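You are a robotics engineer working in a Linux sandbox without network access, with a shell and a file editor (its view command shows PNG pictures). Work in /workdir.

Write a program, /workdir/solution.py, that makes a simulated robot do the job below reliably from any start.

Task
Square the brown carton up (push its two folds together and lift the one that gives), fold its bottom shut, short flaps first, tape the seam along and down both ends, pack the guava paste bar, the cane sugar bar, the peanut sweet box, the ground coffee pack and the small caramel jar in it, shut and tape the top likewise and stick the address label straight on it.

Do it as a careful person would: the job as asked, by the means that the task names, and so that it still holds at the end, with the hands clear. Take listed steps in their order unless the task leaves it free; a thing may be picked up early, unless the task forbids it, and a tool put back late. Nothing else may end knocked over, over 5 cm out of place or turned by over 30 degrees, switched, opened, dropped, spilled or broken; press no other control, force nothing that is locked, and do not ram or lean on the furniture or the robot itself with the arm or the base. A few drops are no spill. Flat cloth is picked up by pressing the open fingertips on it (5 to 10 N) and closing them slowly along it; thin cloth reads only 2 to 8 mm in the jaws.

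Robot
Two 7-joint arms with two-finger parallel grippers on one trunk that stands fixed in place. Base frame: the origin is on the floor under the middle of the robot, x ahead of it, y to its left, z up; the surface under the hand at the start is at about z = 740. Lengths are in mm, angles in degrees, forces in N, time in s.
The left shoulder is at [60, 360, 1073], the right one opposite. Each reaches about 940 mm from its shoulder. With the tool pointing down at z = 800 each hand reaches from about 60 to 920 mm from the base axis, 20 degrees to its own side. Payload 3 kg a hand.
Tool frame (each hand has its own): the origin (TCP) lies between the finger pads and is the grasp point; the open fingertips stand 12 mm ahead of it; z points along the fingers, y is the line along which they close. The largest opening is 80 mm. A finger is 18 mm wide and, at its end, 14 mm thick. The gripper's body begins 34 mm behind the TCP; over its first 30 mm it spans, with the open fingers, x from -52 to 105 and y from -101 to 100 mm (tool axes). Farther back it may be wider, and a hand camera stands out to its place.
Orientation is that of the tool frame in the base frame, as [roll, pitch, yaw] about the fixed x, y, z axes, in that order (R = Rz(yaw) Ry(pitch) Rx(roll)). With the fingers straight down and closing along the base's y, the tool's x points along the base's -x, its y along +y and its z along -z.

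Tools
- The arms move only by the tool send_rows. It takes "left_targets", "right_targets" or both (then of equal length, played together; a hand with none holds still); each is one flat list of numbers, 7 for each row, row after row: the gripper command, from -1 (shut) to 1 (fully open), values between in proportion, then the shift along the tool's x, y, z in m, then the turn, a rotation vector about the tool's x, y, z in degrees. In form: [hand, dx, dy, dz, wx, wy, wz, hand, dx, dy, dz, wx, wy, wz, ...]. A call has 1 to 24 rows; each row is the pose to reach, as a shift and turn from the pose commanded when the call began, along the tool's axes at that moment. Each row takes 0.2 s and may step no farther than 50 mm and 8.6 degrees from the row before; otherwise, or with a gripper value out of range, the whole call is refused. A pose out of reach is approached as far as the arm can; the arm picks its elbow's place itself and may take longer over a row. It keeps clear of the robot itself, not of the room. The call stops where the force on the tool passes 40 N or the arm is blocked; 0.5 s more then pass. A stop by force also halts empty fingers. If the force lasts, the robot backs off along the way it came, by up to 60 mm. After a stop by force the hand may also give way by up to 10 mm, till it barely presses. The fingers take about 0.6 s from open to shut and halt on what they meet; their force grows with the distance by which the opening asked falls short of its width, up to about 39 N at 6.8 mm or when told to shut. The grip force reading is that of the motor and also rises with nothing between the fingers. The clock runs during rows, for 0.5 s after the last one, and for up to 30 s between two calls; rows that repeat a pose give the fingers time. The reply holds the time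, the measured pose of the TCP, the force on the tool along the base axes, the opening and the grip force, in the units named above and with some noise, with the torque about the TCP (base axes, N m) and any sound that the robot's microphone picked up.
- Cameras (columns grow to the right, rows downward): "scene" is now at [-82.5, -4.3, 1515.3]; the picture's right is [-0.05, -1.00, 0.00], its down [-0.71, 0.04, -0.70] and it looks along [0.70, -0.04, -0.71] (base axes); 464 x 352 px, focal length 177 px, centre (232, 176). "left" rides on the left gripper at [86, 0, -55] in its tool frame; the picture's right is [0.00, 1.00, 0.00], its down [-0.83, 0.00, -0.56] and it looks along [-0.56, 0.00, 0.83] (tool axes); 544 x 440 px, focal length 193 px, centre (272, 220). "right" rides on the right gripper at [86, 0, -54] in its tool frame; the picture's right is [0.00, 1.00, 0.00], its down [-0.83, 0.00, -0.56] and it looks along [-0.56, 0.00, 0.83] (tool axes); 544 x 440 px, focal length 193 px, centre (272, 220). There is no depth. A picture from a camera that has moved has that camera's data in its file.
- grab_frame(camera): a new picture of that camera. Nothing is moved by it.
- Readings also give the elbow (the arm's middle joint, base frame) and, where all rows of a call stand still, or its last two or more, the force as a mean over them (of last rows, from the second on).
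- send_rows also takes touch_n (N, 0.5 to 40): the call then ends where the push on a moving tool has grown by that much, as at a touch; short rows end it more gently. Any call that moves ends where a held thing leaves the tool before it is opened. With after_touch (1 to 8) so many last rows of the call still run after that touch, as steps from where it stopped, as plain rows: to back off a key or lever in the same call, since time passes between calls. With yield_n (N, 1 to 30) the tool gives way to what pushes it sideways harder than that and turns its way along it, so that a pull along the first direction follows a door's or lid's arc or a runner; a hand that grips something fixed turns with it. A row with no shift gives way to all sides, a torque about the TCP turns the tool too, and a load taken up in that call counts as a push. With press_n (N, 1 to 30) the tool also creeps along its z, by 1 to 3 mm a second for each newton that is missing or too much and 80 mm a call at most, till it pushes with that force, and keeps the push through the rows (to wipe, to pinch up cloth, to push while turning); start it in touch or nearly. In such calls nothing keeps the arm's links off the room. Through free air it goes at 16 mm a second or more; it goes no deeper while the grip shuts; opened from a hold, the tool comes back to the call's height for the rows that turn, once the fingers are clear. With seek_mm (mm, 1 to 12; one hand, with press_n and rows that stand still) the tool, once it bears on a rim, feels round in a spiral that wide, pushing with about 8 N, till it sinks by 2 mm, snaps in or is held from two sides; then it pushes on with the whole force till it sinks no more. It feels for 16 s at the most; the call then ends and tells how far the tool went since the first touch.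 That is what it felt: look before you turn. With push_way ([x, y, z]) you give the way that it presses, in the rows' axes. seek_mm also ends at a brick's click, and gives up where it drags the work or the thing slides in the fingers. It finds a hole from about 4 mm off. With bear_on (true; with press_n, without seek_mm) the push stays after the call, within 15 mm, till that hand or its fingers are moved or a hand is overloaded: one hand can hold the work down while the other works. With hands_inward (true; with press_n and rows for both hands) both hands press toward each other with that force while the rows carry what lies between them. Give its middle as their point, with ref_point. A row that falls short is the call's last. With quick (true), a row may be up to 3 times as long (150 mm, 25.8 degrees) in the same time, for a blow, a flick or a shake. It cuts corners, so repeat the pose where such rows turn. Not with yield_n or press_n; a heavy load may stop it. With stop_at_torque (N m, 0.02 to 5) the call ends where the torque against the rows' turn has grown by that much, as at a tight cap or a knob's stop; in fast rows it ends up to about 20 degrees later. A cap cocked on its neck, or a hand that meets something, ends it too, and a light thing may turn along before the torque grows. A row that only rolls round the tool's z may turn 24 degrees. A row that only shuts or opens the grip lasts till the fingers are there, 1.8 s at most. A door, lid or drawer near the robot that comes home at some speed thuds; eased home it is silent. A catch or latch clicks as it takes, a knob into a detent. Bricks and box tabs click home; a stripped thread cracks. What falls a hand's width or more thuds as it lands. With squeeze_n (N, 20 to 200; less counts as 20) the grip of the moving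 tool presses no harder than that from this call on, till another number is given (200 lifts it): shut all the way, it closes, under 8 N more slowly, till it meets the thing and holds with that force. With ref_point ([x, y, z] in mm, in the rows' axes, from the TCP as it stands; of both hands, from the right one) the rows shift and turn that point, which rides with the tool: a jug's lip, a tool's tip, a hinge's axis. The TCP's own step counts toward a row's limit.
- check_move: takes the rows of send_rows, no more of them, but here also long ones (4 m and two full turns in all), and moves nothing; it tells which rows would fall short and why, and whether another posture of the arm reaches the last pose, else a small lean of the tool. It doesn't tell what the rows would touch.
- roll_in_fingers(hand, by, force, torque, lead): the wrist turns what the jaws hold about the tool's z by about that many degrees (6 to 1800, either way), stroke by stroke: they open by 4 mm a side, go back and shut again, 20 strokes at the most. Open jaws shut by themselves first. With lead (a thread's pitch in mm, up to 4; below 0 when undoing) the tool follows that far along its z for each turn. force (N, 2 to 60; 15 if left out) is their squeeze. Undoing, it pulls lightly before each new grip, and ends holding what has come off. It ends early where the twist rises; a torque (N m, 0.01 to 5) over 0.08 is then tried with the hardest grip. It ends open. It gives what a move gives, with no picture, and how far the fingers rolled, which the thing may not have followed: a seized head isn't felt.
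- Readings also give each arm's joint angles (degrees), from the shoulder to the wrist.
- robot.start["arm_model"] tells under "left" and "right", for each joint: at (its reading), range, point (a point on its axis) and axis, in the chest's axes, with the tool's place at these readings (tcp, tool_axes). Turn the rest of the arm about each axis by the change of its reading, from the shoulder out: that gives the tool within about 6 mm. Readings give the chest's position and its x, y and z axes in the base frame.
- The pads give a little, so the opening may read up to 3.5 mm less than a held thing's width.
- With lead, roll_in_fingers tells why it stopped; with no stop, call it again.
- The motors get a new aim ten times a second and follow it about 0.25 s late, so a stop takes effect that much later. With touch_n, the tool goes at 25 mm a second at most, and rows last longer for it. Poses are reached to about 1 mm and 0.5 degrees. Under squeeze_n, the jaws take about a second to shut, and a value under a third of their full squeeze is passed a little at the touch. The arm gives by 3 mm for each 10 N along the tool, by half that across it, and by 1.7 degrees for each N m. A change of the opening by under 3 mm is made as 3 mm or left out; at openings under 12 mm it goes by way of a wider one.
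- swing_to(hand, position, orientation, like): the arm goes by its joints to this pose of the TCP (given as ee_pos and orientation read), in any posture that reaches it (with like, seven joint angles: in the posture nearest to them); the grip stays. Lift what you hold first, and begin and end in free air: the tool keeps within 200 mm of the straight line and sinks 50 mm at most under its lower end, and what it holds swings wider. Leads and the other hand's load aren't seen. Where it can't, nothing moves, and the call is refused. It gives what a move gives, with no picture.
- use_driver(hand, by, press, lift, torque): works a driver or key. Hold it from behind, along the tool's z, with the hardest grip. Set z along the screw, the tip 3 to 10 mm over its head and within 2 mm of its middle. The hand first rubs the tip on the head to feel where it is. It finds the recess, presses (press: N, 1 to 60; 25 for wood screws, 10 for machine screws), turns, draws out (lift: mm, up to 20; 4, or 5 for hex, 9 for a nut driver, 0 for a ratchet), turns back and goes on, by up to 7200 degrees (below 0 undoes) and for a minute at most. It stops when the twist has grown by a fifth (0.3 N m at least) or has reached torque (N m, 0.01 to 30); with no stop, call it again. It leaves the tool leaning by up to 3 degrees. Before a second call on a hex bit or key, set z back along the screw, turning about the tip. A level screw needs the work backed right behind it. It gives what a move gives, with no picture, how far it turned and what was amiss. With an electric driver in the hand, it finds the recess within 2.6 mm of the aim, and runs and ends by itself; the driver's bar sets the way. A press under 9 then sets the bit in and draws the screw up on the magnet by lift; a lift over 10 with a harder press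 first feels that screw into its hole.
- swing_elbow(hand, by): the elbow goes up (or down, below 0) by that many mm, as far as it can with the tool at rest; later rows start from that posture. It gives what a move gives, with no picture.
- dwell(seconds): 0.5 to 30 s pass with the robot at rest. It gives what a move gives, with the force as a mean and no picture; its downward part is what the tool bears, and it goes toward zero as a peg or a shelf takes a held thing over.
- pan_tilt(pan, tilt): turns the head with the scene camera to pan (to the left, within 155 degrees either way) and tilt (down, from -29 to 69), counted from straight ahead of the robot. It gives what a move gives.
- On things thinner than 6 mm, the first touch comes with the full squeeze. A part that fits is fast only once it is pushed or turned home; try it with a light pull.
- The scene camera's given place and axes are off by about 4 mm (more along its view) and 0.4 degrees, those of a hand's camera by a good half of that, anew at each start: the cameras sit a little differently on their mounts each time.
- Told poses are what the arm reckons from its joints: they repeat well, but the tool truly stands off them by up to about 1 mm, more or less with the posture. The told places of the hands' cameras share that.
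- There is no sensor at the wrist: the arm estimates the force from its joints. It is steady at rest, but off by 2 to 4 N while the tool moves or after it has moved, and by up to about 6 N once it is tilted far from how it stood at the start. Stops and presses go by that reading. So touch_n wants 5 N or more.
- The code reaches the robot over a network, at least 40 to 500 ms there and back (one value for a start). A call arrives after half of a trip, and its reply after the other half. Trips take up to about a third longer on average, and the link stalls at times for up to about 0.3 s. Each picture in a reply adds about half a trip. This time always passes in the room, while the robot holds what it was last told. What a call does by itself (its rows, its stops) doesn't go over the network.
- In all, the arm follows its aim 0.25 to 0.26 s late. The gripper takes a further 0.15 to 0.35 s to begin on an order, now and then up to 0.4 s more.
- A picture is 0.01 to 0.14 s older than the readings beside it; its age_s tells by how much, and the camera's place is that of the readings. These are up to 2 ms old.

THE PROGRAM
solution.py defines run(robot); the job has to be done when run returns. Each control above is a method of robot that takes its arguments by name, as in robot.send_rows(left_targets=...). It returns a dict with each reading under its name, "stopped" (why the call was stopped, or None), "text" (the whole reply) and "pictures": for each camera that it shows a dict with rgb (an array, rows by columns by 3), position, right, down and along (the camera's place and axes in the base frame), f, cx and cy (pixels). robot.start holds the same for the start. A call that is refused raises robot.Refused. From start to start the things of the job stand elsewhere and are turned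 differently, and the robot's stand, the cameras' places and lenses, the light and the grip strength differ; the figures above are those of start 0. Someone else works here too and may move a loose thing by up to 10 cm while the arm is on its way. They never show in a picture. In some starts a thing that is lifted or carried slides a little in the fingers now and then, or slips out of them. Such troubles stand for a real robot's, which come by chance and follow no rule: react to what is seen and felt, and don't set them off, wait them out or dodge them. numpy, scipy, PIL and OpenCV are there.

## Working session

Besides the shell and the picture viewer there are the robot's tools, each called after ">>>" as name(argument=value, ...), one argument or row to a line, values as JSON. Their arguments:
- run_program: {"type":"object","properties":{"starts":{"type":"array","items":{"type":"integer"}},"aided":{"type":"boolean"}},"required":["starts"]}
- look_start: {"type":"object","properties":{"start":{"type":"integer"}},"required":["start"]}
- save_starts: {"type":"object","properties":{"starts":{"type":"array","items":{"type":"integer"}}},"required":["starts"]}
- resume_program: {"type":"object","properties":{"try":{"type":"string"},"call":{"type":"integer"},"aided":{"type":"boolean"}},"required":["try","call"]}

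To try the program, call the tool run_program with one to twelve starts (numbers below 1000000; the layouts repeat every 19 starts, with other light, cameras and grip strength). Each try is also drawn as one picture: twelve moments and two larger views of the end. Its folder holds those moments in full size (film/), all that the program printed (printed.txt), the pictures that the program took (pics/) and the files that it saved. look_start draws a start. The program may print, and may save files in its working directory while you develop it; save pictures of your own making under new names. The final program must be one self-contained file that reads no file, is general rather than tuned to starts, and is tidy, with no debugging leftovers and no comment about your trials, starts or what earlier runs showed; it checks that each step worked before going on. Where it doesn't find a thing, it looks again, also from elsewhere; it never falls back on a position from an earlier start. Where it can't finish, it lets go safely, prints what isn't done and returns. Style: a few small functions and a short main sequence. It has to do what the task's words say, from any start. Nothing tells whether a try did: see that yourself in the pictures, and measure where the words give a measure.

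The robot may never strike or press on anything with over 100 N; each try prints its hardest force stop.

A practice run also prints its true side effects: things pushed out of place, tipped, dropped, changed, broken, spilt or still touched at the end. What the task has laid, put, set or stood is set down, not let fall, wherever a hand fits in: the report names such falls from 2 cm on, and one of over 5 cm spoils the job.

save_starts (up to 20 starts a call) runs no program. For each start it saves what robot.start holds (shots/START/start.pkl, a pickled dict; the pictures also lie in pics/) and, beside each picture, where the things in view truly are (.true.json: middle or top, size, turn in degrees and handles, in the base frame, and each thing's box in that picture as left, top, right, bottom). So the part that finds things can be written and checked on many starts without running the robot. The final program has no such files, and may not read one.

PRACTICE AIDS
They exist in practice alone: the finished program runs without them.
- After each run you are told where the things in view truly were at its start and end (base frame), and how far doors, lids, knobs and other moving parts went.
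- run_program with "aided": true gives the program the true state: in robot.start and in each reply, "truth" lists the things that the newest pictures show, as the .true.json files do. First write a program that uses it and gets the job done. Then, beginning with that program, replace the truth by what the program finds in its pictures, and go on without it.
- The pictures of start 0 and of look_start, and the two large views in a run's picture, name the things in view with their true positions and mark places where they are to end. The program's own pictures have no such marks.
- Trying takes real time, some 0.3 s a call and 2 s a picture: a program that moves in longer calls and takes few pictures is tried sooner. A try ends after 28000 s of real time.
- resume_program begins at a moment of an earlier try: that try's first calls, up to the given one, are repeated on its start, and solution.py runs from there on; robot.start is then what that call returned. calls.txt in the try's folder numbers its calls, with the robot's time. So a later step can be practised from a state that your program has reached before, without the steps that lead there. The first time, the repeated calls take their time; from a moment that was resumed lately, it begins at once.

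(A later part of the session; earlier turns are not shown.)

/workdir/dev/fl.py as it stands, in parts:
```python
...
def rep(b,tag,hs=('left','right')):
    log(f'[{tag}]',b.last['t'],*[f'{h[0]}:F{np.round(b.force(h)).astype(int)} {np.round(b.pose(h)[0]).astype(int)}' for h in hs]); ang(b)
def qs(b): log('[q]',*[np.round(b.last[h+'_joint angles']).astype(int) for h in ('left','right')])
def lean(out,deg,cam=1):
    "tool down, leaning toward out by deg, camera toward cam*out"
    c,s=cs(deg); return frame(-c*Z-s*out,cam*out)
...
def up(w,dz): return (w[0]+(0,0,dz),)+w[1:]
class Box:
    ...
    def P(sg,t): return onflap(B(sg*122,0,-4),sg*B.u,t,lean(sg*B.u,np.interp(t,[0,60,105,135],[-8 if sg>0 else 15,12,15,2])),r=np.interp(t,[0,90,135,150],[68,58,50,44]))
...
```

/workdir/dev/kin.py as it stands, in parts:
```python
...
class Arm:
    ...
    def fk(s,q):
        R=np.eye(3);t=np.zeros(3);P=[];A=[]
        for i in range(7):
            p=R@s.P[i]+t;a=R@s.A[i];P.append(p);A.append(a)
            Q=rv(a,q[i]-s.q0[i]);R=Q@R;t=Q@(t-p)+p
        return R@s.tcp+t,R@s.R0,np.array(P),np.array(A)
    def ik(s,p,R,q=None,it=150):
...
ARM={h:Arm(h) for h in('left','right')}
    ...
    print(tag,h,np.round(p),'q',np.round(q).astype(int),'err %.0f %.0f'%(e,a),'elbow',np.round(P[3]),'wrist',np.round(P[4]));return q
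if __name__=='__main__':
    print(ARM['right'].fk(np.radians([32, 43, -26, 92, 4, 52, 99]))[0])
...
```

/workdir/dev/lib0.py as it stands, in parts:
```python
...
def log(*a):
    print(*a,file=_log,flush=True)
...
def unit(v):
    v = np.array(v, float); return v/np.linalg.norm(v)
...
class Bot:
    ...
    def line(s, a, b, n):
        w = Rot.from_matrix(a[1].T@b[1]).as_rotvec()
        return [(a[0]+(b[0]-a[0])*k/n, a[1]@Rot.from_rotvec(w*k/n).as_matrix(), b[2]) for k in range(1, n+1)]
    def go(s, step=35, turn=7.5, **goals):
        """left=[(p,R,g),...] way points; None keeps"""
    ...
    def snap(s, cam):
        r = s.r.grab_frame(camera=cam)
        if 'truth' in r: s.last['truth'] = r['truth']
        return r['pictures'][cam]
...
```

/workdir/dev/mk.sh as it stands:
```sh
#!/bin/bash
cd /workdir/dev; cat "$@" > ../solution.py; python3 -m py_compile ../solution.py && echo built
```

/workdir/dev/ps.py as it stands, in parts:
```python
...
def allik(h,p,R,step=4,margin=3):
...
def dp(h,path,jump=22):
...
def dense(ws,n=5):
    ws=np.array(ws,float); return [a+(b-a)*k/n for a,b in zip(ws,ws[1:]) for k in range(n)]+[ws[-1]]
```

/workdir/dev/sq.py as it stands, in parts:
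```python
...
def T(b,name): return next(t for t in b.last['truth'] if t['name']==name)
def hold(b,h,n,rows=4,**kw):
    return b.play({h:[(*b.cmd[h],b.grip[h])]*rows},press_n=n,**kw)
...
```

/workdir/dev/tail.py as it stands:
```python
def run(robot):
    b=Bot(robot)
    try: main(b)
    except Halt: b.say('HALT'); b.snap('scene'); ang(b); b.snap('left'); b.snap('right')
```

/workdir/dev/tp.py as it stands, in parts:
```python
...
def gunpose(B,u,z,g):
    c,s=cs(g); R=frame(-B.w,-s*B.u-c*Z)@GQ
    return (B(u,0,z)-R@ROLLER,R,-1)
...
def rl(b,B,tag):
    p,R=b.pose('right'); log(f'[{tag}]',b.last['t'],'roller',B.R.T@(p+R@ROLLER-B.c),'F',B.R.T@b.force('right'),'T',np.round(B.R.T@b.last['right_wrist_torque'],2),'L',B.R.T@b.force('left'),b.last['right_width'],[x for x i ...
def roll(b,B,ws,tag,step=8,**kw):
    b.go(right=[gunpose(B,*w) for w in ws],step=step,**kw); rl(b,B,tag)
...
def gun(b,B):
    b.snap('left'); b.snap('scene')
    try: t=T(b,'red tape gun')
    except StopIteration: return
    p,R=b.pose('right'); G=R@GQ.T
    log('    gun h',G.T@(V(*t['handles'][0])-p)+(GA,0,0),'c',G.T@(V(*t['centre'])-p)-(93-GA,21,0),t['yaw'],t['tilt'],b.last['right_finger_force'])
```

View /tmp/m.png

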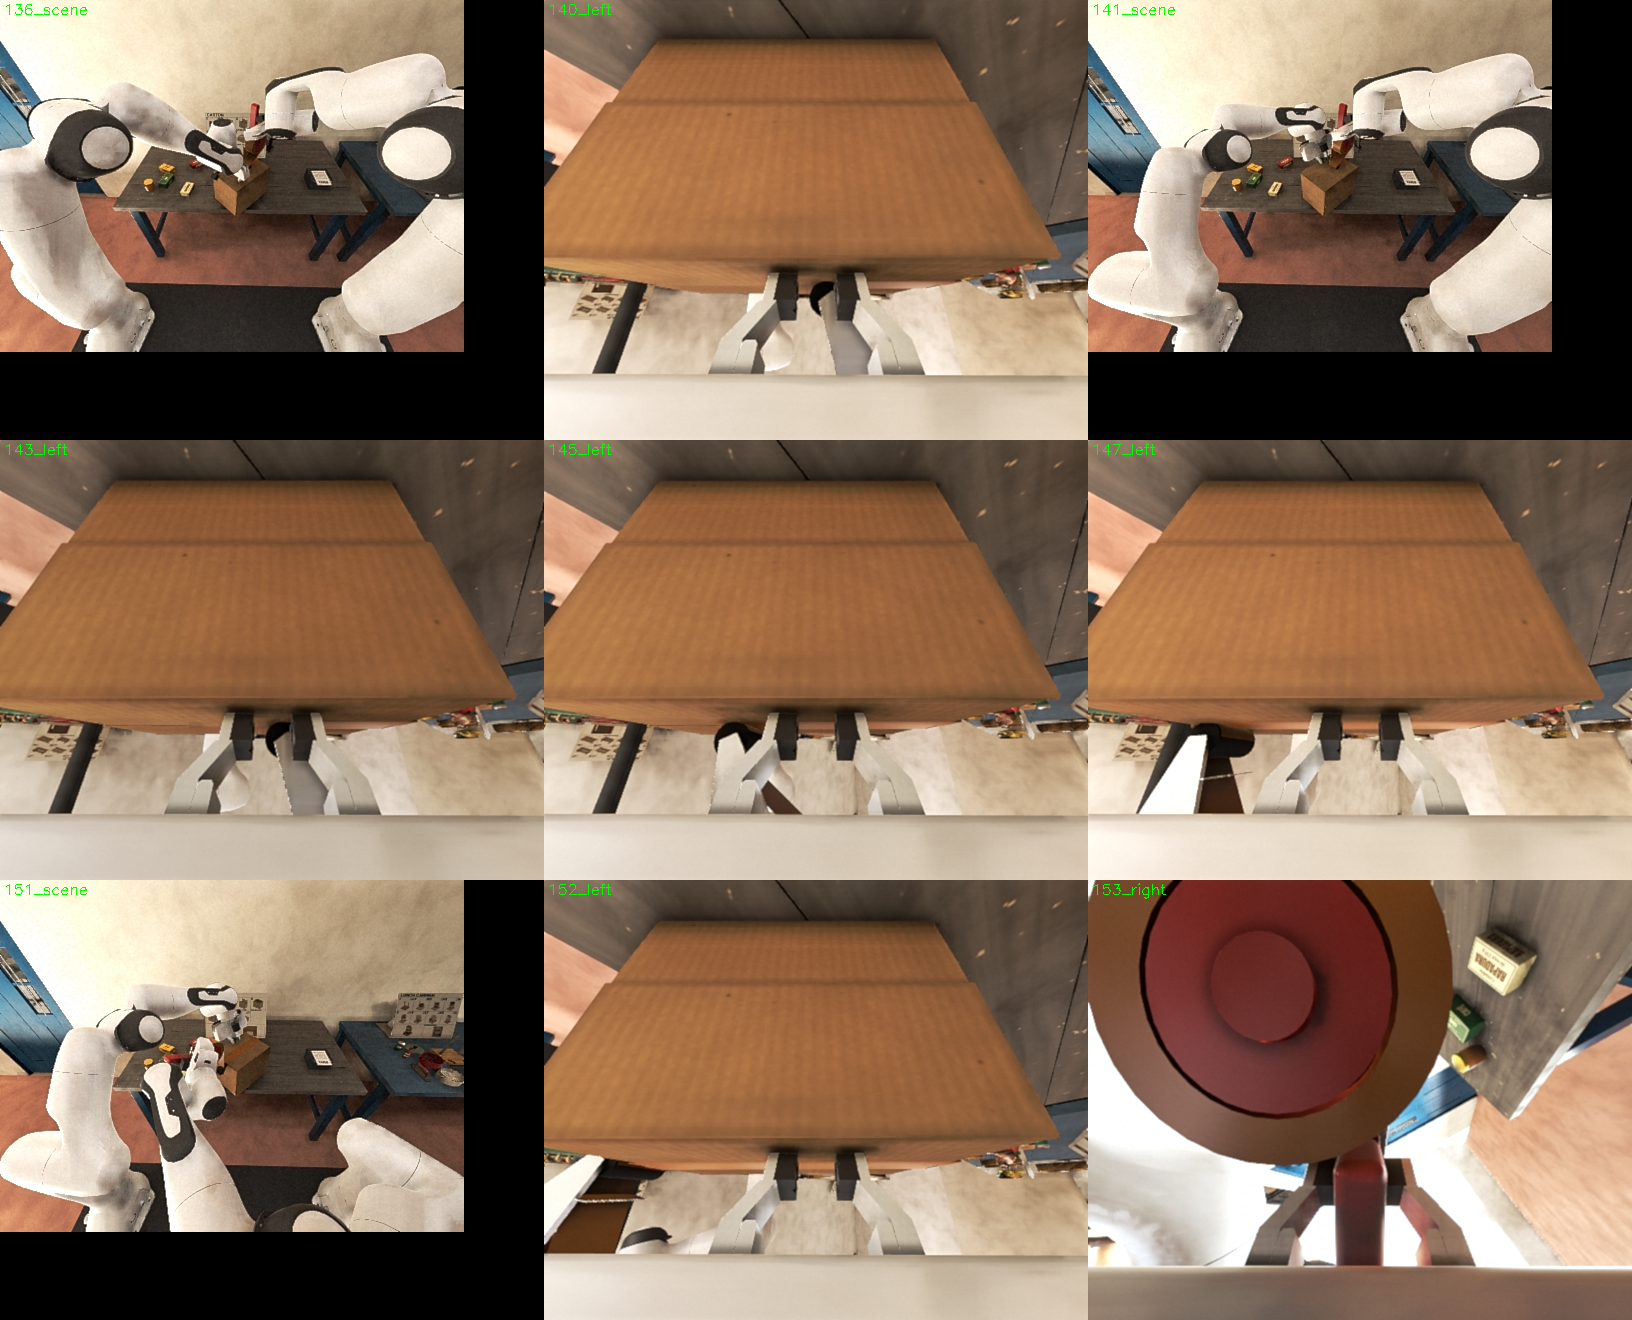

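```bash
cd /workdir/dev; cat > /tmp/p3.py <<'E'
import sys; sys.path.insert(0,'/workdir/dev')
from ps import *
m=ARM['right']; lo,hi=np.degrees(m.rng.T)
ws=[(135,-50,62),(135,0,56),(110,14,10),(30,14,0),(-40,14,-10),(-110,14,-25),(-135,0,-62),(-135,-50,-72)]
def sim(B,q,ws,n=8):
    out=[]
    for w in dense(ws,n):
        p,R,_=gunpose(B,*w); q,e,a,P=m.ik(p,R,q,30); out.append(np.r_[q,e,P[3]])
    return np.array(out)
for z in (927,841):
  for yaw in (-44,):
    B=Box((624,-34,z),yaw); p,R,_=gunpose(B,*ws[0]); Q=allik('right',p,R,3)
    for q in Q:
        o=sim(B,q,ws); mg=np.minimum(o[:,:7]-lo,hi-o[:,:7]).min(); jump=np.abs(np.diff(o[:,:7],axis=0)).max()
        print(z,yaw,q.round().astype(int),'elb',o[0,8:].round(),'margin %.0f jump %.0f err %.0f'%(mg,jump,o[:,7].max()),o[32,:7].round().astype(int),o[-1,:7].round().astype(int))
E
python3 /tmp/p3.py
```

```text
927 -44 [ 16  58 -32  75 112  84 -59] elb [ 364. -316. 1183.] margin 0 jump 26 err 0 [  76    4  -38  116  132    5 -142] [ 135   93  -78  105  164   -9 -140]
927 -44 [-24  57  31  75  68  56 -59] elb [ 355. -444. 1184.] margin 0 jump 63 err 0 [  -7    5   45  113  141    1 -156] [ 135   93  -78  105  164   -9 -140]
927 -44 [ 25  63 -46  76 124  91 -56] elb [ 364. -284. 1164.] margin 5 jump 7 err 0 [ 122   36  -94  124  122   30 -107] [ 136   94  -74  108  139   -8 -113]
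927 -44 [-31  62  43  76  56  50 -56] elb [ 352. -471. 1169.] margin 0 jump 67 err 0 [ -15    6   54  113  144    0 -161] [ 135   93  -78  105  164   -9 -140]
927 -44 [ 30  69 -56  77 132  96 -53] elb [ 364. -264. 1144.] margin 0 jump 6 err 0 [ 118   65 -100  128  128   52  -90] [138  99 -74 114 119  -4 -88]
927 -44 [-36  66  51  77  48  46 -53] elb [ 349. -488. 1155.] margin 0 jump 55 err 0 [-40  37  93 128  52 -32 -89] [128  72 -59 121  70 -29 -58]
927 -44 [ 33  74 -63  78 140 100 -50] elb [ 363. -250. 1125.] margin 0 jump 5 err 0 [ 115   81 -103  130  133   63  -81] [139  99 -74 114 118  -3 -86]
927 -44 [-39  69  57  78  40  43 -50] elb [ 346. -501. 1142.] margin 0 jump 53 err 0 [-41  30  90 130  44 -28 -77] [128  72 -59 121  70 -29 -58]
927 -44 [ 36  79 -69  78 147 102 -47] elb [ 361. -239. 1106.] margin 0 jump 5 err 0 [ 112   93 -106  131  138   71  -74] [139  99 -74 114 118  -3 -86]
927 -44 [-41  73  61  78  33  41 -47] elb [ 344. -511. 1129.] margin 0 jump 54 err 0 [-42  25  88 132  35 -26 -65] [128  72 -59 121  70 -29 -58]
927 -44 [ 37  83 -74  79 153 105 -44] elb [ 360. -232. 1088.] margin 1 jump 5 err 0 [ 111   98 -107  131  140   74  -71] [138  98 -74 114 119  -4 -88]
927 -44 [-43  76  65  79  27  39 -44] elb [ 342. -519. 1117.] margin 0 jump 53 err 0 [-42  22  85 134  27 -25 -55] [128  72 -59 121  70 -29 -58]
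927 -44 [ 38  87 -78  79 159 106 -41] elb [ 358. -227. 1070.] margin 0 jump 5 err 0 [ 111   99 -107  131  140   74  -71] [139  99 -74 114 118  -3 -87]
927 -44 [-44  79  68  79  21  38 -41] elb [ 340. -525. 1105.] margin 0 jump 53 err 0 [-42  20  83 135  19 -24 -47] [128  72 -59 121  70 -29 -58]
927 -44 [-45  81  71  79  15  37 -38] elb [ 338. -530. 1093.] margin 0 jump 53 err 0 [-41  17  80 135  13 -23 -39] [128  72 -59 121  70 -29 -58]
927 -44 [-46  84  73  80   9  37 -35] elb [ 336. -534. 1082.] margin 0 jump 53 err 0 [-40  16  77 135   7 -23 -33] [128  72 -59 121  70 -29 -58]
927 -44 [-47  87  76  80   4  37 -32] elb [ 335. -537. 1070.] margin 0 jump 53 err 0 [-38  14  74 135   1 -23 -26] [128  72 -59 121  70 -29 -58]
927 -44 [-48  90  78  80  -2  37 -29] elb [ 333. -539. 1058.] margin 0 jump 55 err 0 [-36  12  70 135  -5 -23 -20] [128  72 -59 121  70 -29 -58]
927 -44 [-48  92  81  80  -7  37 -26] elb [ 331. -540. 1046.] margin 0 jump 53 err 0 [-33  11  65 135 -10 -23 -15] [128  72 -59 121  70 -29 -58]
927 -44 [-48  95  83  80 -13  37 -23] elb [ 329. -540. 1034.] margin 0 jump 53 err 0 [-29  10  60 135 -14 -24 -10] [128  72 -59 121  70 -29 -58]
841 -44 [  5  64 -15  69 103  77 -65] elb [ 380. -353. 1139.] margin 0 jump 22 err 7 [  52    9  -16  119  152   14 -164] [ 133   99  -72   98  164  -12 -134]
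841 -44 [-16  65  19  69  77  61 -65] elb [ 374. -421. 1137.] margin 0 jump 32 err 7 [  11   10   24  117  159   11 -177] [ 133   99  -72   98  164  -12 -133]
841 -44 [ 17  69 -35  70 120  86 -62] elb [ 379. -311. 1123.] margin 0 jump 9 err 7 [  92   16  -58  121  144   19 -147] [ 133   99  -72   98  164  -12 -134]
841 -44 [-26  70  36  70  60  52 -62] elb [ 368. -456. 1121.] margin 0 jump 39 err 7 [  -3   12   38  117  164   10 -185] [ 133   99  -72   98  164  -12 -134]
841 -44 [ 23  74 -46  71 130  92 -59] elb [ 377. -288. 1106.] margin 0 jump 9 err 7 [ 115   47  -86  127  137   39 -113] [ 133   99  -72   98  164  -12 -133]
841 -44 [-31  74  46  71  50  48 -59] elb [ 364. -475. 1107.] margin 0 jump 31 err 41 [-15  22  50 136   0 -33 -30] [137  99 -65 125  48 -15 -12]
841 -44 [ 28  79 -55  71 139  96 -56] elb [ 374. -271. 1089.] margin 0 jump 15 err 6 [116  69 -91 130 140  52 -97] [ 133   99  -72   98  163  -12 -133]
841 -44 [-35  77  52  71  41  45 -56] elb [ 360. -488. 1094.] margin 0 jump 32 err 42 [-16  22  51 136   0 -33 -30] [137  99 -65 125  48 -15 -12]
841 -44 [ 31  83 -61  72 146  98 -53] elb [ 371. -260. 1071.] margin 0 jump 16 err 6 [116  84 -94 132 144  60 -87] [ 133   99  -72   98  163  -12 -132]
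841 -44 [-37  80  57  72  34  43 -53] elb [ 356. -497. 1082.] margin 0 jump 31 err 41 [-15  22  50 136   0 -33 -30] [137  99 -65 125  48 -15 -12]
841 -44 [ 33  88 -67  73 153 101 -50] elb [ 367. -251. 1054.] margin 0 jump 16 err 6 [115  95 -96 133 148  66 -79] [ 133   99  -72   98  163  -12 -132]
841 -44 [-39  83  61  73  27  41 -50] elb [ 353. -505. 1070.] margin 0 jump 32 err 42 [-16  22  51 136   0 -33 -30] [137  99 -65 125  48 -15 -12]
841 -44 [ 35  92 -72  73 159 102 -47] elb [ 364. -245. 1037.] margin 0 jump 16 err 6 [115  99 -96 133 149  68 -77] [ 133   99  -72   98  163  -12 -133]
841 -44 [-41  86  65  73  21  40 -47] elb [ 349. -511. 1058.] margin 0 jump 31 err 41 [-15  22  50 136   0 -33 -30] [137  99 -65 125  48 -15 -12]
841 -44 [-42  89  68  73  14  39 -44] elb [ 346. -515. 1047.] margin 0 jump 33 err 45 [-16  22  51 136   0 -33 -30] [137  99 -65 125  48 -15 -12]
841 -44 [-43  92  71  73   8  38 -41] elb [ 343. -518. 1036.] margin 0 jump 33 err 44 [-16  22  51 136   0 -33 -30] [137  99 -65 125  48 -15 -12]
841 -44 [-44  95  74  74   2  38 -38] elb [ 340. -521. 1024.] margin 0 jump 34 err 46 [-16  22  51 136   0 -32 -30] [137  99 -65 125  48 -15 -12]
```

```bash
cd /workdir/dev; cat > /tmp/p4.py <<'E'
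import sys; sys.path.insert(0,'/workdir/dev')
from ps import *
import matplotlib; matplotlib.use('Agg'); import matplotlib.pyplot as plt
m=ARM['right']; lo,hi=np.degrees(m.rng.T)
ws=[(135,-50,62),(135,0,56),(110,14,10),(30,14,0),(-40,14,-10),(-110,14,-25),(-135,0,-62),(-135,-50,-72)]
def swiv(q):
    P=m.fk(np.radians(q))[2]; a=unit(P[5]-P[1]); e=P[3]-P[1]; e-=a*(e@a); up=unit(Z-a*a[2]); return np.degrees(np.arctan2(np.cross(up,e)@a,up@e))
if __name__=='__main__':
  fig,ax=plt.subplots(2,4,figsize=(18,9))
  for r,z in enumerate((927,841)):
    for c,(x,y,yaw) in enumerate(((624,-34,-44),(624,-34,-25),(660,-34,-65),(680,-34,-90))):
        B=Box((x,y,z),yaw); pts=[]
        for i,w in enumerate(dense(ws,5)):
            p,R,_=gunpose(B,*w)
            for q in allik('right',p,R,3): pts.append((i/5+np.sign(q[4])*.04,swiv(q),q[4],np.minimum(q-lo,hi-q).min()))
        pts=np.array(pts); ax[r,c].scatter(pts[:,0],pts[:,1],c=pts[:,2],s=pts[:,3]/2+1,cmap='hsv',vmin=-180,vmax=180); ax[r,c].set_title(str((z,x,y,yaw))); ax[r,c].grid()
  plt.tight_layout(); plt.savefig('/tmp/m.png',dpi=80)
E
python3 /tmp/p4.py
```

```text
Traceback (most recent call last):
  File "/tmp/p4.py", line 3, in <module>
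    import matplotlib; matplotlib.use('Agg'); import matplotlib.pyplot as plt
    ^^^^^^^^^^^^^^^^^
ModuleNotFoundError: No module named 'matplotlib'
```

View /tmp/m.png

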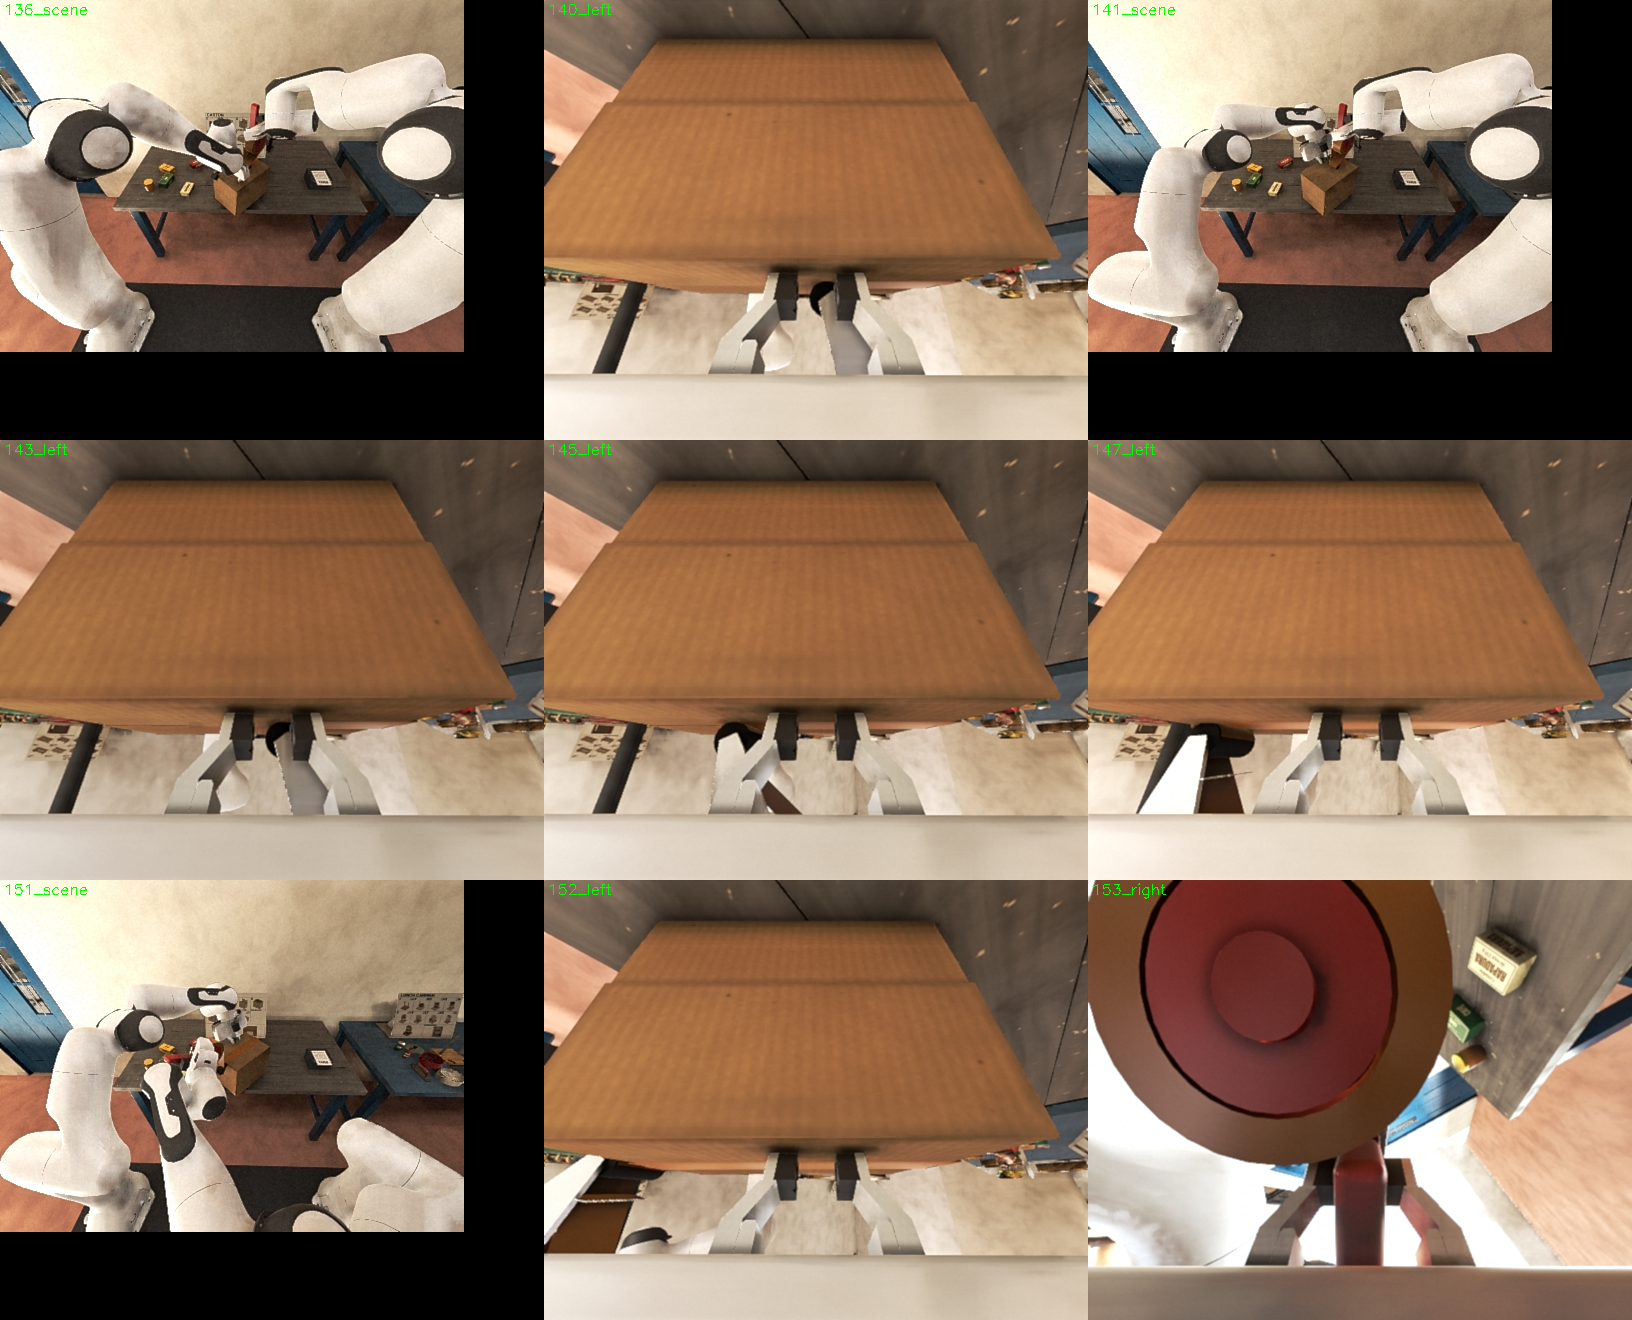

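```bash
cd /workdir/dev; cat > /tmp/p4.py <<'E'
import sys; sys.path.insert(0,'/workdir/dev')
from ps import *
m=ARM['right']; lo,hi=np.degrees(m.rng.T)
ws=[(135,-50,62),(135,0,56),(110,14,10),(30,14,0),(-40,14,-10),(-110,14,-25),(-135,0,-62),(-135,-50,-72)]
def swiv(q):
    P=m.fk(np.radians(q))[2]; a=unit(P[5]-P[1]); e=P[3]-P[1]; e-=a*(e@a); up=unit(Z-a*a[2]); return np.degrees(np.arctan2(np.cross(up,e)@a,up@e))
def plot(B,ws,t):
    im=np.full((360,380,3),255,np.uint8)
    for s in (-90,0,90): cv2.line(im,(0,180-s),(380,180-s),(200,200,200))
    for i,w in enumerate(dense(ws,5)):
        p,R,_=gunpose(B,*w)
        if i%5==0: cv2.putText(im,str(int(w[0])),(i*10,355),0,.35,(0,0,0))
        for q in allik('right',p,R,2):
            c=cv2.cvtColor(np.uint8([[[(q[4]+180)/2,255,220]]]),cv2.COLOR_HSV2BGR)[0,0].tolist()
            cv2.circle(im,(int(12+i*10+2*np.sign(q[4])),int(180-swiv(q))),2,c,-1)
    cv2.putText(im,t,(5,15),0,.5,(0,0,0)); return im
if __name__=='__main__':
  cv2.imwrite('/tmp/m.png',np.vstack([np.hstack([plot(Box((x,y,z),yaw),ws,str((z,x,y,yaw))) for x,y,yaw in ((624,-34,-44),(624,-34,-25),(660,-34,-65),(680,-34,-90))]) for z in (927,841)]))
  B=Box((624,-34,927),-44); r=dp('right',[gunpose(B,*w)[:2] for w in dense(ws,4)],jump=25)
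  for w,q in zip(dense(ws,4)[::2],r[1][::2]): print(w,q.round(),swiv(q).round(),m.fk(np.radians(q))[2][3].round())
E
python3 /tmp/p4.py
```

```text
[135. -50.  62.] [-27.  59.  36.  76.  64.  53. -58.] 30.0 [ 354. -455. 1179.]
[135. -25.  59.] [-29.  55.  38.  79.  62.  51. -58.] 30.0 [ 344. -456. 1202.]
[135.   0.  56.] [-41.  61.  59.  83.  41.  40. -50.] 48.0 [ 331. -501. 1188.]
[122.5   7.   33. ] [-53.  64.  78. 101.   2.  19. -38.] 62.0 [ 301. -543. 1196.]
[110.  14.  10.] [-55.  57.  79. 112. -42.   6. -10.] 56.0 [ 282. -539. 1231.]
[70. 14.  5.] [-54.  51.  77. 115. -65.   1.  14.] 49.0 [ 275. -521. 1259.]
[30. 14.  0.] [-54.  50.  80. 114. -99.   5.  46.] 50.0 [ 273. -514. 1267.]
[-5. 14. -5.] [ -55.   57.   89.  119. -114.   18.   54.] 59.0 [ 279. -529. 1246.]
[-40.  14. -10.] [ -54.   53.   93.  123. -121.   24.   62.] 56.0 [ 276. -513. 1264.]
[-75.   14.  -17.5] [ -51.   45.   95.  126. -126.   29.   70.] 48.0 [ 261. -478. 1301.]
[-110.   14.  -25.] [ -46.   43.   98.  129. -127.   40.   70.] 46.0 [ 264. -453. 1310.]
[-122.5    7.   -43.5] [ -33.   32.   93.  131. -130.   52.   70.] 34.0 [ 243. -382. 1342.]
[-135.    0.  -62.] [  -8.   27.   76.  131. -131.   67.   66.] 26.0 [ 231. -304. 1345.]
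[-135.  -25.  -67.] [  11.   23.   57.  130. -131.   68.   70.] 19.0 [ 208. -260. 1346.]
[-135.  -50.  -72.] [  23.   27.   46.  129. -133.   73.   70.] 19.0 [ 214. -229. 1329.]
```

View /tmp/m.png

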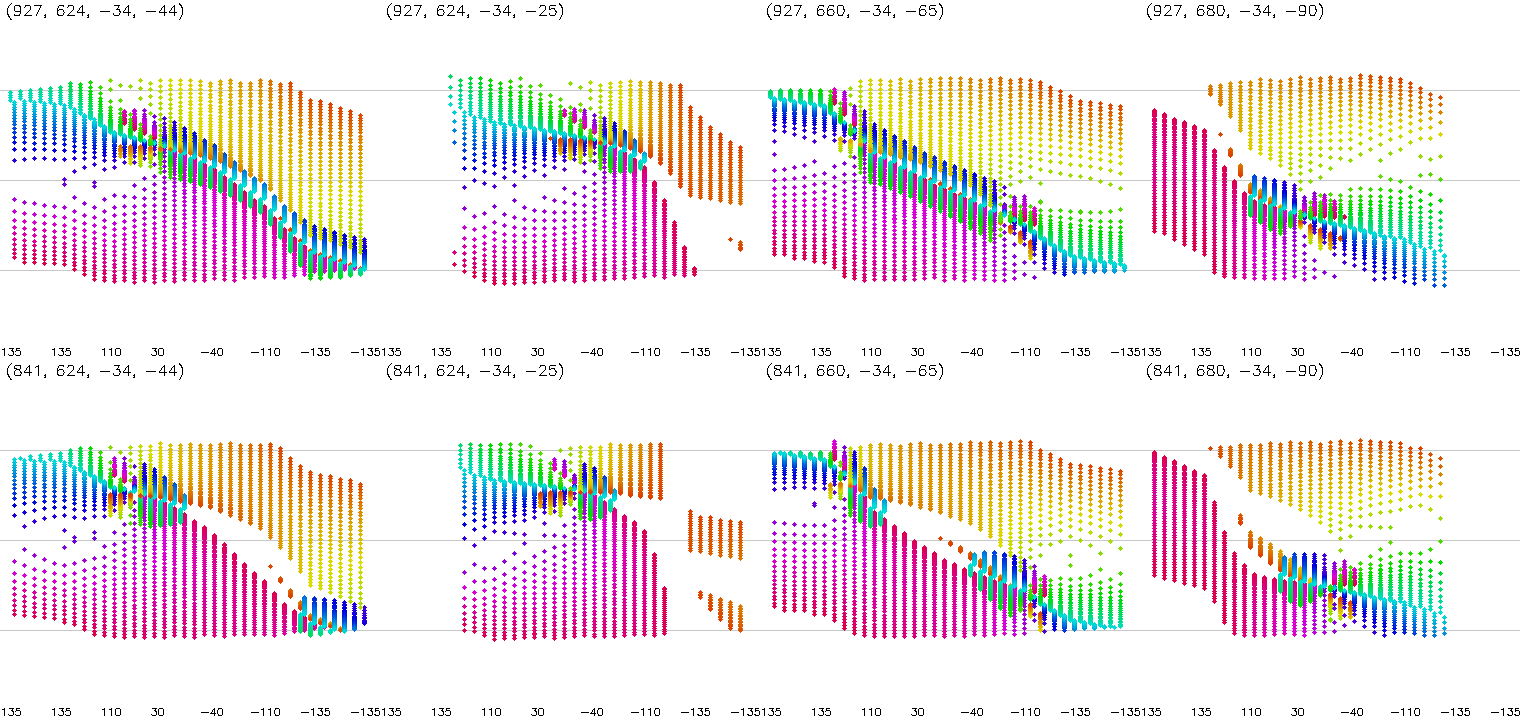

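```bash
cd /workdir/dev; cat > /tmp/p5.py <<'E'
import sys; sys.path.insert(0,'/workdir/dev'); sys.path.insert(0,'/tmp')
from p4 import *
def swing(q,p,R,dz):
    q=np.array(q,float); z0=m.fk(np.radians(q))[2][3,2]; n0=None
    for k in range(400):
        x,Q,P,A=m.fk(np.radians(q)); J=np.vstack([np.cross(A,x-P).T/300,A.T]); n=np.linalg.svd(J)[2][-1]
        if n0 is None:
            if swiv(q+n)<swiv(q): n=-n
        elif n@n0<0: n=-n
        n0=n; q2=m.ik(p,R,q+n*1.5,10)[0]
        if np.minimum(q2-lo,hi-q2).min()<5: break
        q=q2
        if m.fk(np.radians(q))[2][3,2]<dz: break
    return q
def sim(B,ws,sw,q=(-5,55,1,71,89,70,-60),n=8,show=False):
    out=[]; jump=0
    q=m.ik(*gunpose(B,*ws[0])[:2],q)[0]
    for i,w in enumerate(dense(ws,n)):
        p,R,_=gunpose(B,*w); q2,e,a,P=m.ik(p,R,q,30); jump=max(jump,np.abs(q2-q).max()); q=q2
        if i%n==0 and i//n in sw: q=swing(q,p,R,sw[i//n])
        out.append(np.r_[q,e,P[3]])
        if show and i%n==0: print(w,q.round(),swiv(q).round(),m.fk(np.radians(q))[2][3].round())
    o=np.array(out); return np.minimum(o[:,:7]-lo,hi-o[:,:7]).min().round(),jump.round(),o[:,7].max().round()
ws=[(135,-50,62),(135,0,56),(131,9,35),(110,14,10),(30,14,0),(-40,14,-10),(-110,14,-25),(-135,0,-62),(-135,-50,-72)]
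if __name__=='__main__':
  for z in (927,841):
    for x,y,yaw in ((624,-34,-44),(624,-34,-50),(630,-34,-55),(624,20,-50)):
        B=Box((x,y,z),yaw)
        for sw in ({0:1050},{0:1100,2:1100},{0:1100,2:1050},{0:1100,3:1100},{3:1100},{3:1150},{4:1150}):
            print(z,y,yaw,sw,sim(B,ws,sw))
  sim(Box((624,-34,927),-44),ws,{0:1100,3:1100},show=True)
E
python3 /tmp/p5.py
```

```text
927 -34 -44 {0: 1050} (np.float64(0.0), np.float64(54.0), np.float64(0.0))
927 -34 -44 {0: 1100, 2: 1100} (np.float64(0.0), np.float64(51.0), np.float64(0.0))
927 -34 -44 {0: 1100, 2: 1050} (np.float64(5.0), np.float64(7.0), np.float64(0.0))
927 -34 -44 {0: 1100, 3: 1100} (np.float64(13.0), np.float64(5.0), np.float64(0.0))
927 -34 -44 {3: 1100} (np.float64(12.0), np.float64(5.0), np.float64(0.0))
927 -34 -44 {3: 1150} (np.float64(24.0), np.float64(7.0), np.float64(0.0))
927 -34 -44 {4: 1150} (np.float64(0.0), np.float64(68.0), np.float64(0.0))
927 -34 -50 {0: 1050} (np.float64(0.0), np.float64(23.0), np.float64(0.0))
927 -34 -50 {0: 1100, 2: 1100} (np.float64(0.0), np.float64(23.0), np.float64(0.0))
927 -34 -50 {0: 1100, 2: 1050} (np.float64(6.0), np.float64(6.0), np.float64(0.0))
927 -34 -50 {0: 1100, 3: 1100} (np.float64(12.0), np.float64(5.0), np.float64(0.0))
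927 -34 -50 {3: 1100} (np.float64(12.0), np.float64(5.0), np.float64(0.0))
927 -34 -50 {3: 1150} (np.float64(22.0), np.float64(6.0), np.float64(0.0))
927 -34 -50 {4: 1150} (np.float64(0.0), np.float64(36.0), np.float64(0.0))
927 -34 -55 {0: 1050} (np.float64(0.0), np.float64(15.0), np.float64(0.0))
927 -34 -55 {0: 1100, 2: 1100} (np.float64(15.0), np.float64(7.0), np.float64(0.0))
927 -34 -55 {0: 1100, 2: 1050} (np.float64(5.0), np.float64(5.0), np.float64(0.0))
927 -34 -55 {0: 1100, 3: 1100} (np.float64(0.0), np.float64(9.0), np.float64(0.0))
927 -34 -55 {3: 1100} (np.float64(12.0), np.float64(5.0), np.float64(0.0))
927 -34 -55 {3: 1150} (np.float64(23.0), np.float64(5.0), np.float64(0.0))
927 -34 -55 {4: 1150} (np.float64(0.0), np.float64(25.0), np.float64(0.0))
927 20 -50 {0: 1050} (np.float64(0.0), np.float64(14.0), np.float64(0.0))
927 20 -50 {0: 1100, 2: 1100} (np.float64(15.0), np.float64(8.0), np.float64(0.0))
927 20 -50 {0: 1100, 2: 1050} (np.float64(5.0), np.float64(5.0), np.float64(0.0))
927 20 -50 {0: 1100, 3: 1100} (np.float64(0.0), np.float64(9.0), np.float64(0.0))
927 20 -50 {3: 1100} (np.float64(12.0), np.float64(4.0), np.float64(0.0))
927 20 -50 {3: 1150} (np.float64(23.0), np.float64(5.0), np.float64(0.0))
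927 20 -50 {4: 1150} (np.float64(0.0), np.float64(16.0), np.float64(0.0))
841 -34 -44 {0: 1050} (np.float64(0.0), np.float64(33.0), np.float64(45.0))
841 -34 -44 {0: 1100, 2: 1100} (np.float64(0.0), np.float64(33.0), np.float64(44.0))
841 -34 -44 {0: 1100, 2: 1050} (np.float64(0.0), np.float64(31.0), np.float64(41.0))
841 -34 -44 {0: 1100, 3: 1100} (np.float64(8.0), np.float64(5.0), np.float64(0.0))
841 -34 -44 {3: 1100} (np.float64(8.0), np.float64(5.0), np.float64(0.0))
841 -34 -44 {3: 1150} (np.float64(13.0), np.float64(16.0), np.float64(0.0))
841 -34 -44 {4: 1150} (np.float64(0.0), np.float64(39.0), np.float64(7.0))
841 -34 -50 {0: 1050} (np.float64(0.0), np.float64(21.0), np.float64(6.0))
841 -34 -50 {0: 1100, 2: 1100} (np.float64(0.0), np.float64(21.0), np.float64(6.0))
841 -34 -50 {0: 1100, 2: 1050} (np.float64(0.0), np.float64(21.0), np.float64(5.0))
841 -34 -50 {0: 1100, 3: 1100} (np.float64(0.0), np.float64(25.0), np.float64(0.0))
841 -34 -50 {3: 1100} (np.float64(11.0), np.float64(5.0), np.float64(0.0))
841 -34 -50 {3: 1150} (np.float64(15.0), np.float64(6.0), np.float64(0.0))
841 -34 -50 {4: 1150} (np.float64(0.0), np.float64(25.0), np.float64(0.0))
841 -34 -55 {0: 1050} (np.float64(0.0), np.float64(19.0), np.float64(3.0))
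841 -34 -55 {0: 1100, 2: 1100} (np.float64(0.0), np.float64(15.0), np.float64(4.0))
841 -34 -55 {0: 1100, 2: 1050} (np.float64(7.0), np.float64(9.0), np.float64(0.0))
841 -34 -55 {0: 1100, 3: 1100} (np.float64(0.0), np.float64(20.0), np.float64(3.0))
841 -34 -55 {3: 1100} (np.float64(0.0), np.float64(20.0), np.float64(0.0))
841 -34 -55 {3: 1150} (np.float64(0.0), np.float64(20.0), np.float64(0.0))
841 -34 -55 {4: 1150} (np.float64(0.0), np.float64(20.0), np.float64(0.0))
841 20 -50 {0: 1050} (np.float64(0.0), np.float64(19.0), np.float64(1.0))
841 20 -50 {0: 1100, 2: 1100} (np.float64(0.0), np.float64(16.0), np.float64(1.0))
841 20 -50 {0: 1100, 2: 1050} (np.float64(7.0), np.float64(15.0), np.float64(0.0))
841 20 -50 {0: 1100, 3: 1100} (np.float64(0.0), np.float64(20.0), np.float64(1.0))
841 20 -50 {3: 1100} (np.float64(0.0), np.float64(15.0), np.float64(0.0))
841 20 -50 {3: 1150} (np.float64(0.0), np.float64(15.0), np.float64(0.0))
841 20 -50 {4: 1150} (np.float64(0.0), np.float64(15.0), np.float64(0.0))
[135. -50.  62.] [-45.  80.  69.  79.  18.  38. -40.] 68.0 [ 339. -527. 1100.]
[135.   0.  56.] [-47.  72.  72.  85.  17.  35. -38.] 65.0 [ 328. -532. 1143.]
[131.   9.  35.] [-51.  61.  75.  98.  13.  22. -44.] 58.0 [ 303. -532. 1207.]
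[110.  14.  10.] [-56.  86.  95. 107. -86.  29.  12.] 89.0 [ 303. -576. 1099.]
[30. 14.  0.] [ -56.   77.   94.  117. -108.   28.   35.] 80.0 [ 300. -568. 1150.]
[-40.  14. -10.] [ -52.   71.   98.  125. -123.   37.   50.] 74.0 [ 305. -544. 1186.]
[-110.   14.  -25.] [ -43.   61.  100.  131. -131.   52.   59.] 64.0 [ 313. -485. 1238.]
[-135.    0.  -62.] [ -14.   43.   84.  132. -138.   77.   57.] 43.0 [ 294. -333. 1299.]
[-135.  -50.  -72.] [   2.   46.   69.  131. -145.   87.   57.] 42.0 [ 305. -276. 1271.]
```

```bash
cd /workdir/dev; cat > /tmp/p6.py <<'E'
import sys; sys.path.insert(0,'/workdir/dev'); sys.path.insert(0,'/tmp')
from p5 import *
ws=[(135,-50,62),(135,0,56),(131,9,40),(123,14,25),(110,14,10),(30,14,0),(-40,14,-10),(-110,14,-25),(-135,0,-62),(-135,-50,-72)]
for z in (927,841):
    for x,y,yaw in ((624,-34,-40),(624,-34,-45),(624,-34,-50),(624,30,-45),(640,-10,-45)):
        B=Box((x,y,z),yaw); d=(927-z)*.5
        print(z,x,y,yaw,*[tuple(int(v) for v in sim(B,ws,sw)) for sw in ({0:1120-d,2:1120-d,3:1120-d,4:1120-d},{0:1120-d,3:1120-d,4:1120-d},{0:1120-d,3:1120-d},{3:1120-d},{3:1120-d,4:1120-d})])
sim(Box((624,-34,841),-45),ws,{0:1080,3:1080,4:1080},show=True)
E
python3 /tmp/p6.py
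```

```text
927 624 -34 -40 (17, 6, 0) (17, 6, 0) (0, 84, 0) (0, 84, 0) (17, 6, 0)
927 624 -34 -45 (16, 6, 0) (17, 6, 0) (17, 14, 0) (0, 45, 0) (17, 6, 0)
927 624 -34 -50 (17, 5, 0) (16, 5, 0) (18, 6, 0) (18, 6, 0) (16, 5, 0)
927 624 30 -45 (17, 5, 0) (17, 5, 0) (18, 6, 0) (18, 6, 0) (16, 5, 0)
927 640 -10 -45 (17, 5, 0) (17, 5, 0) (18, 12, 0) (18, 12, 0) (16, 5, 0)
841 624 -34 -40 (3, 5, 0) (3, 5, 0) (0, 51, 75) (0, 37, 85) (3, 5, 0)
841 624 -34 -45 (6, 5, 0) (6, 5, 0) (11, 19, 0) (0, 51, 33) (6, 5, 0)
841 624 -34 -50 (9, 5, 0) (9, 5, 0) (12, 6, 0) (12, 6, 0) (9, 5, 0)
841 624 30 -45 (8, 5, 0) (8, 5, 0) (12, 9, 0) (11, 8, 0) (8, 5, 0)
841 640 -10 -45 (6, 4, 0) (6, 4, 0) (11, 18, 0) (11, 18, 0) (6, 4, 0)
[135. -50.  62.] [-40.  82.  60.  75.  31.  40. -52.] 61.0 [ 351. -509. 1078.]
[135.   0.  56.] [-43.  73.  63.  83.  31.  35. -52.] 59.0 [ 339. -520. 1127.]
[131.   9.  40.] [-47.  65.  67.  96.  30.  23. -60.] 56.0 [ 321. -525. 1179.]
[123.  14.  25.] [-56.  87.  82. 103. -58.  18.  -6.] 83.0 [ 306. -575. 1078.]
[110.  14.  10.] [-57.  87.  85. 108. -93.  20.  15.] 85.0 [ 303. -578. 1080.]
[30. 14.  0.] [ -55.   82.   87.  118. -123.   25.   43.] 81.0 [ 307. -570. 1112.]
[-40.  14. -10.] [ -51.   79.   90.  127. -138.   39.   56.] 80.0 [ 320. -548. 1131.]
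[-110.   14.  -25.] [ -39.   72.   92.  134. -145.   58.   62.] 73.0 [ 345. -484. 1174.]
[-135.    0.  -62.] [  -7.   59.   75.  132. -151.   88.   56.] 56.0 [ 349. -317. 1219.]
[-135.  -50.  -72.] [   6.   62.   62.  127. -157.   95.   55.] 54.0 [ 349. -258. 1186.]
```

```bash
cd /workdir/dev
cat >> tp.py <<'E'
def elbow(b,z):
    b.last=b.r.swing_elbow(hand='right',by=float(z-b.last['right_elbow'][2])); log('[elbow]',b.last['right_elbow'],np.round(b.last['right_joint angles']),b.last['stopped'],[x for x in b.last['text'].split('\n') if not x.startswith(('t:','left_','right_','chest','head'))])
E
cat > e8.py <<'E'
def main(b):
    B=Box((623.7,-33.8,927),-44)
    p,R,_=gunpose(B,175,-50,62)
    b.go(right=[((780,-290,1130),gunpose(B,0,0,0)[1]),(p+(0,0,120),R)]); qs(b)
    b.swing('right',p+(0,0,120),R,[-40,62,55,70,35,45,-35]); qs(b)
    Rh=lean(-B.u,10)
    b.go(left=[(B(-70,120,170),Rh,1),(B(-70,0,120),),(B(-70,0,75),)]); b.go(left=(B(-70,0,19),),step=8); rep(b,'h1')
    hold(b,'left',24,10,bear_on=True,push_way=list(Rh.T@-Z)); rep(b,'hold'); qs(b)
    roll(b,B,[(175,-50,62),(150,-50,62)],'near',20); qs(b)
    b.go(right=gunpose(B,120,-50,62),touch_n=5,step=3); rl(b,B,'touch')
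    roll(b,B,[(130,-50,62)]*3,'press',3)
    roll(b,B,[(130,-25,60),(130,0,56)],'up',5)
    roll(b,B,[(128.5,5,45),(126,7,35),(120,9,25)],'corner',12); elbow(b,1120); rl(b,B,'el')
    roll(b,B,[(105,9,10)],'corner',12); elbow(b,1120); rl(b,B,'el')
    roll(b,B,[(70,9,3),(30,9,0)],'top',10); qs(b)
    b.go(left=(B(-70,0,40),),step=4); rl(b,B,'left up')
    Rs=lean(B.w,30)
    b.go(left=[(B(-70,20,80),),(B(-50,90,80),Rs,-.5),(B(20,75,50),)]); b.go(left=(B(20,66,15),),step=6); rl(b,B,'left side'); qs(b)
    hold(b,'left',20,8,bear_on=True,push_way=list(Rs.T@-Z)); rl(b,B,'hold')
    roll(b,B,[(-40,9,-10)],'top',10); qs(b)
    roll(b,B,[(-110,9,-25)],'top',10); qs(b)
    roll(b,B,[(-122,9,-35),(-126,7,-45)],'corner',12); qs(b)
    roll(b,B,[(-128.5,5,-55),(-130,0,-62)],'corner',12); qs(b)
    roll(b,B,[(-130,-25,-72)],'down',8); qs(b)
    roll(b,B,[(-130,-50,-72)],'down',5); qs(b); gun(b,B); b.snap('right')
E
./mk.sh lib0.py sq.py fl.py tp.py e8.py tail.py
```

```text
built
```

>>> resume_program(
  try="055_start17",
  call=86,
  aided=true,
)

```text
start 17: the program ran to its end; ended at 200 s after 4 calls; force stops 0; side effects: none; picture: runs/060_start17/film.png
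truly, at the start (base frame, mm): guava paste bar middle [888.0, 256.0, 756.0], turned 135.0 degrees; brown carton inside top [665.0, 75.0, 828.0], turned -90.0 degrees; cane sugar bar middle [648.0, 271.0, 754.0], turned -12.0 degrees; peanut sweet box middle [821.0, 438.0, 757.0], turned -116.0 degrees; ground coffee pack middle [712.0, 410.0, 759.0], turned -14.0 degrees; small caramel jar middle [658.0, 490.0, 770.0], turned -168.0 degrees; address label middle [695.0, -485.0, 815.0], turned -90.0 degrees; brown carton back wall middle [710.0, -95.0, 752.0], turned to 178.0 degrees (shut 90.0, open 0.0); brown carton back bottom flap middle [616.0, -95.0, 752.0], turned to 0.0 degrees (shut 90.0, open 0.0); brown carton back top flap middle [804.0, -95.0, 752.0], turned to 0.0 degrees (shut 90.0, open 0.0); brown carton left bottom flap middle [620.0, 110.0, 749.0], turned to 0.0 degrees (shut 90.0, open 0.0); red tape gun middle [724.0, -316.0, 769.0], turned 2.0 degrees; brown carton front bottom flap middle [616.0, 75.0, 742.0], turned to 0.0 degrees (shut 90.0, open 0.0); brown carton left wall middle [710.0, 110.0, 749.0], turned to 2.0 degrees (shut 90.0, open 0.0); brown carton front top flap middle [804.0, 75.0, 742.0], turned to 0.0 degrees (shut 90.0, open 0.0)
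truly, at the end (base frame, mm): brown carton middle [686.0, 26.0, 876.0], turned 136.0 degrees; guava paste bar middle [888.0, 256.0, 756.0], turned 135.0 degrees; brown carton inside top [626.0, -36.0, 921.0], turned 136.0 degrees; cane sugar bar middle [648.0, 271.0, 754.0], turned -12.0 degrees; peanut sweet box middle [821.0, 438.0, 757.0], turned -116.0 degrees; ground coffee pack middle [712.0, 410.0, 759.0], turned -14.0 degrees; small caramel jar middle [658.0, 490.0, 770.0], turned -168.0 degrees; address label middle [695.0, -485.0, 815.0], turned -90.0 degrees; brown carton left bottom flap middle [681.0, -88.0, 924.0], turned to 88.6 degrees (shut 90.0, open 0.0); brown carton left wall middle [711.0, -119.0, 876.0], turned to 87.8 degrees (shut 90.0, open 0.0); brown carton back bottom flap middle [584.0, -71.0, 955.0], turned to 49.0 degrees (shut 90.0, open 0.0); brown carton front bottom flap middle [666.0, 6.0, 959.0], turned to 41.5 degrees (shut 90.0, open 0.0); brown carton right wall middle [536.0, 51.0, 876.0], turned to 87.8 degrees (shut 90.0, open 0.0); brown carton right bottom flap middle [566.0, 20.0, 924.0], turned to 88.8 degrees (shut 90.0, open 0.0); brown carton back wall middle [561.0, -94.0, 876.0], turned to 92.2 degrees (shut 90.0, open 0.0); red tape gun middle [988.0, -402.0, 789.0], turned 137.0 degrees
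truly, parts that move: brown carton back wall turns from 90 (shut) to 0 (open) degrees: 178 at the start, 92.2 to 178 on the way, 92.2 at the end; brown carton back bottom flap turns from 90 (shut) to 0 (open) degrees: 0 at the start, 0 to 49 on the way, 49 at the end; brown carton back top flap turns from 90 (shut) to 0 (open) degrees: 0 at the start, 0 to 0 on the way, 0 at the end; brown carton left bottom flap turns from 90 (shut) to 0 (open) degrees: 0 at the start, 0 to 88.6 on the way, 88.6 at the end; brown carton front bottom flap turns from 90 (shut) to 0 (open) degrees: 0 at the start, 0 to 41.5 on the way, 41.5 at the end; brown carton left wall turns from 90 (shut) to 0 (open) degrees: 2 at the start, 2 to 87.8 on the way, 87.8 at the end; brown carton front top flap turns from 90 (shut) to 0 (open) degrees: 0 at the start, 0 to 0 on the way, 0 at the end; brown carton right wall turns from 90 (shut) to 0 (open) degrees: 87.8 at the start, 87.8 to 87.8 on the way, 87.8 at the end
```

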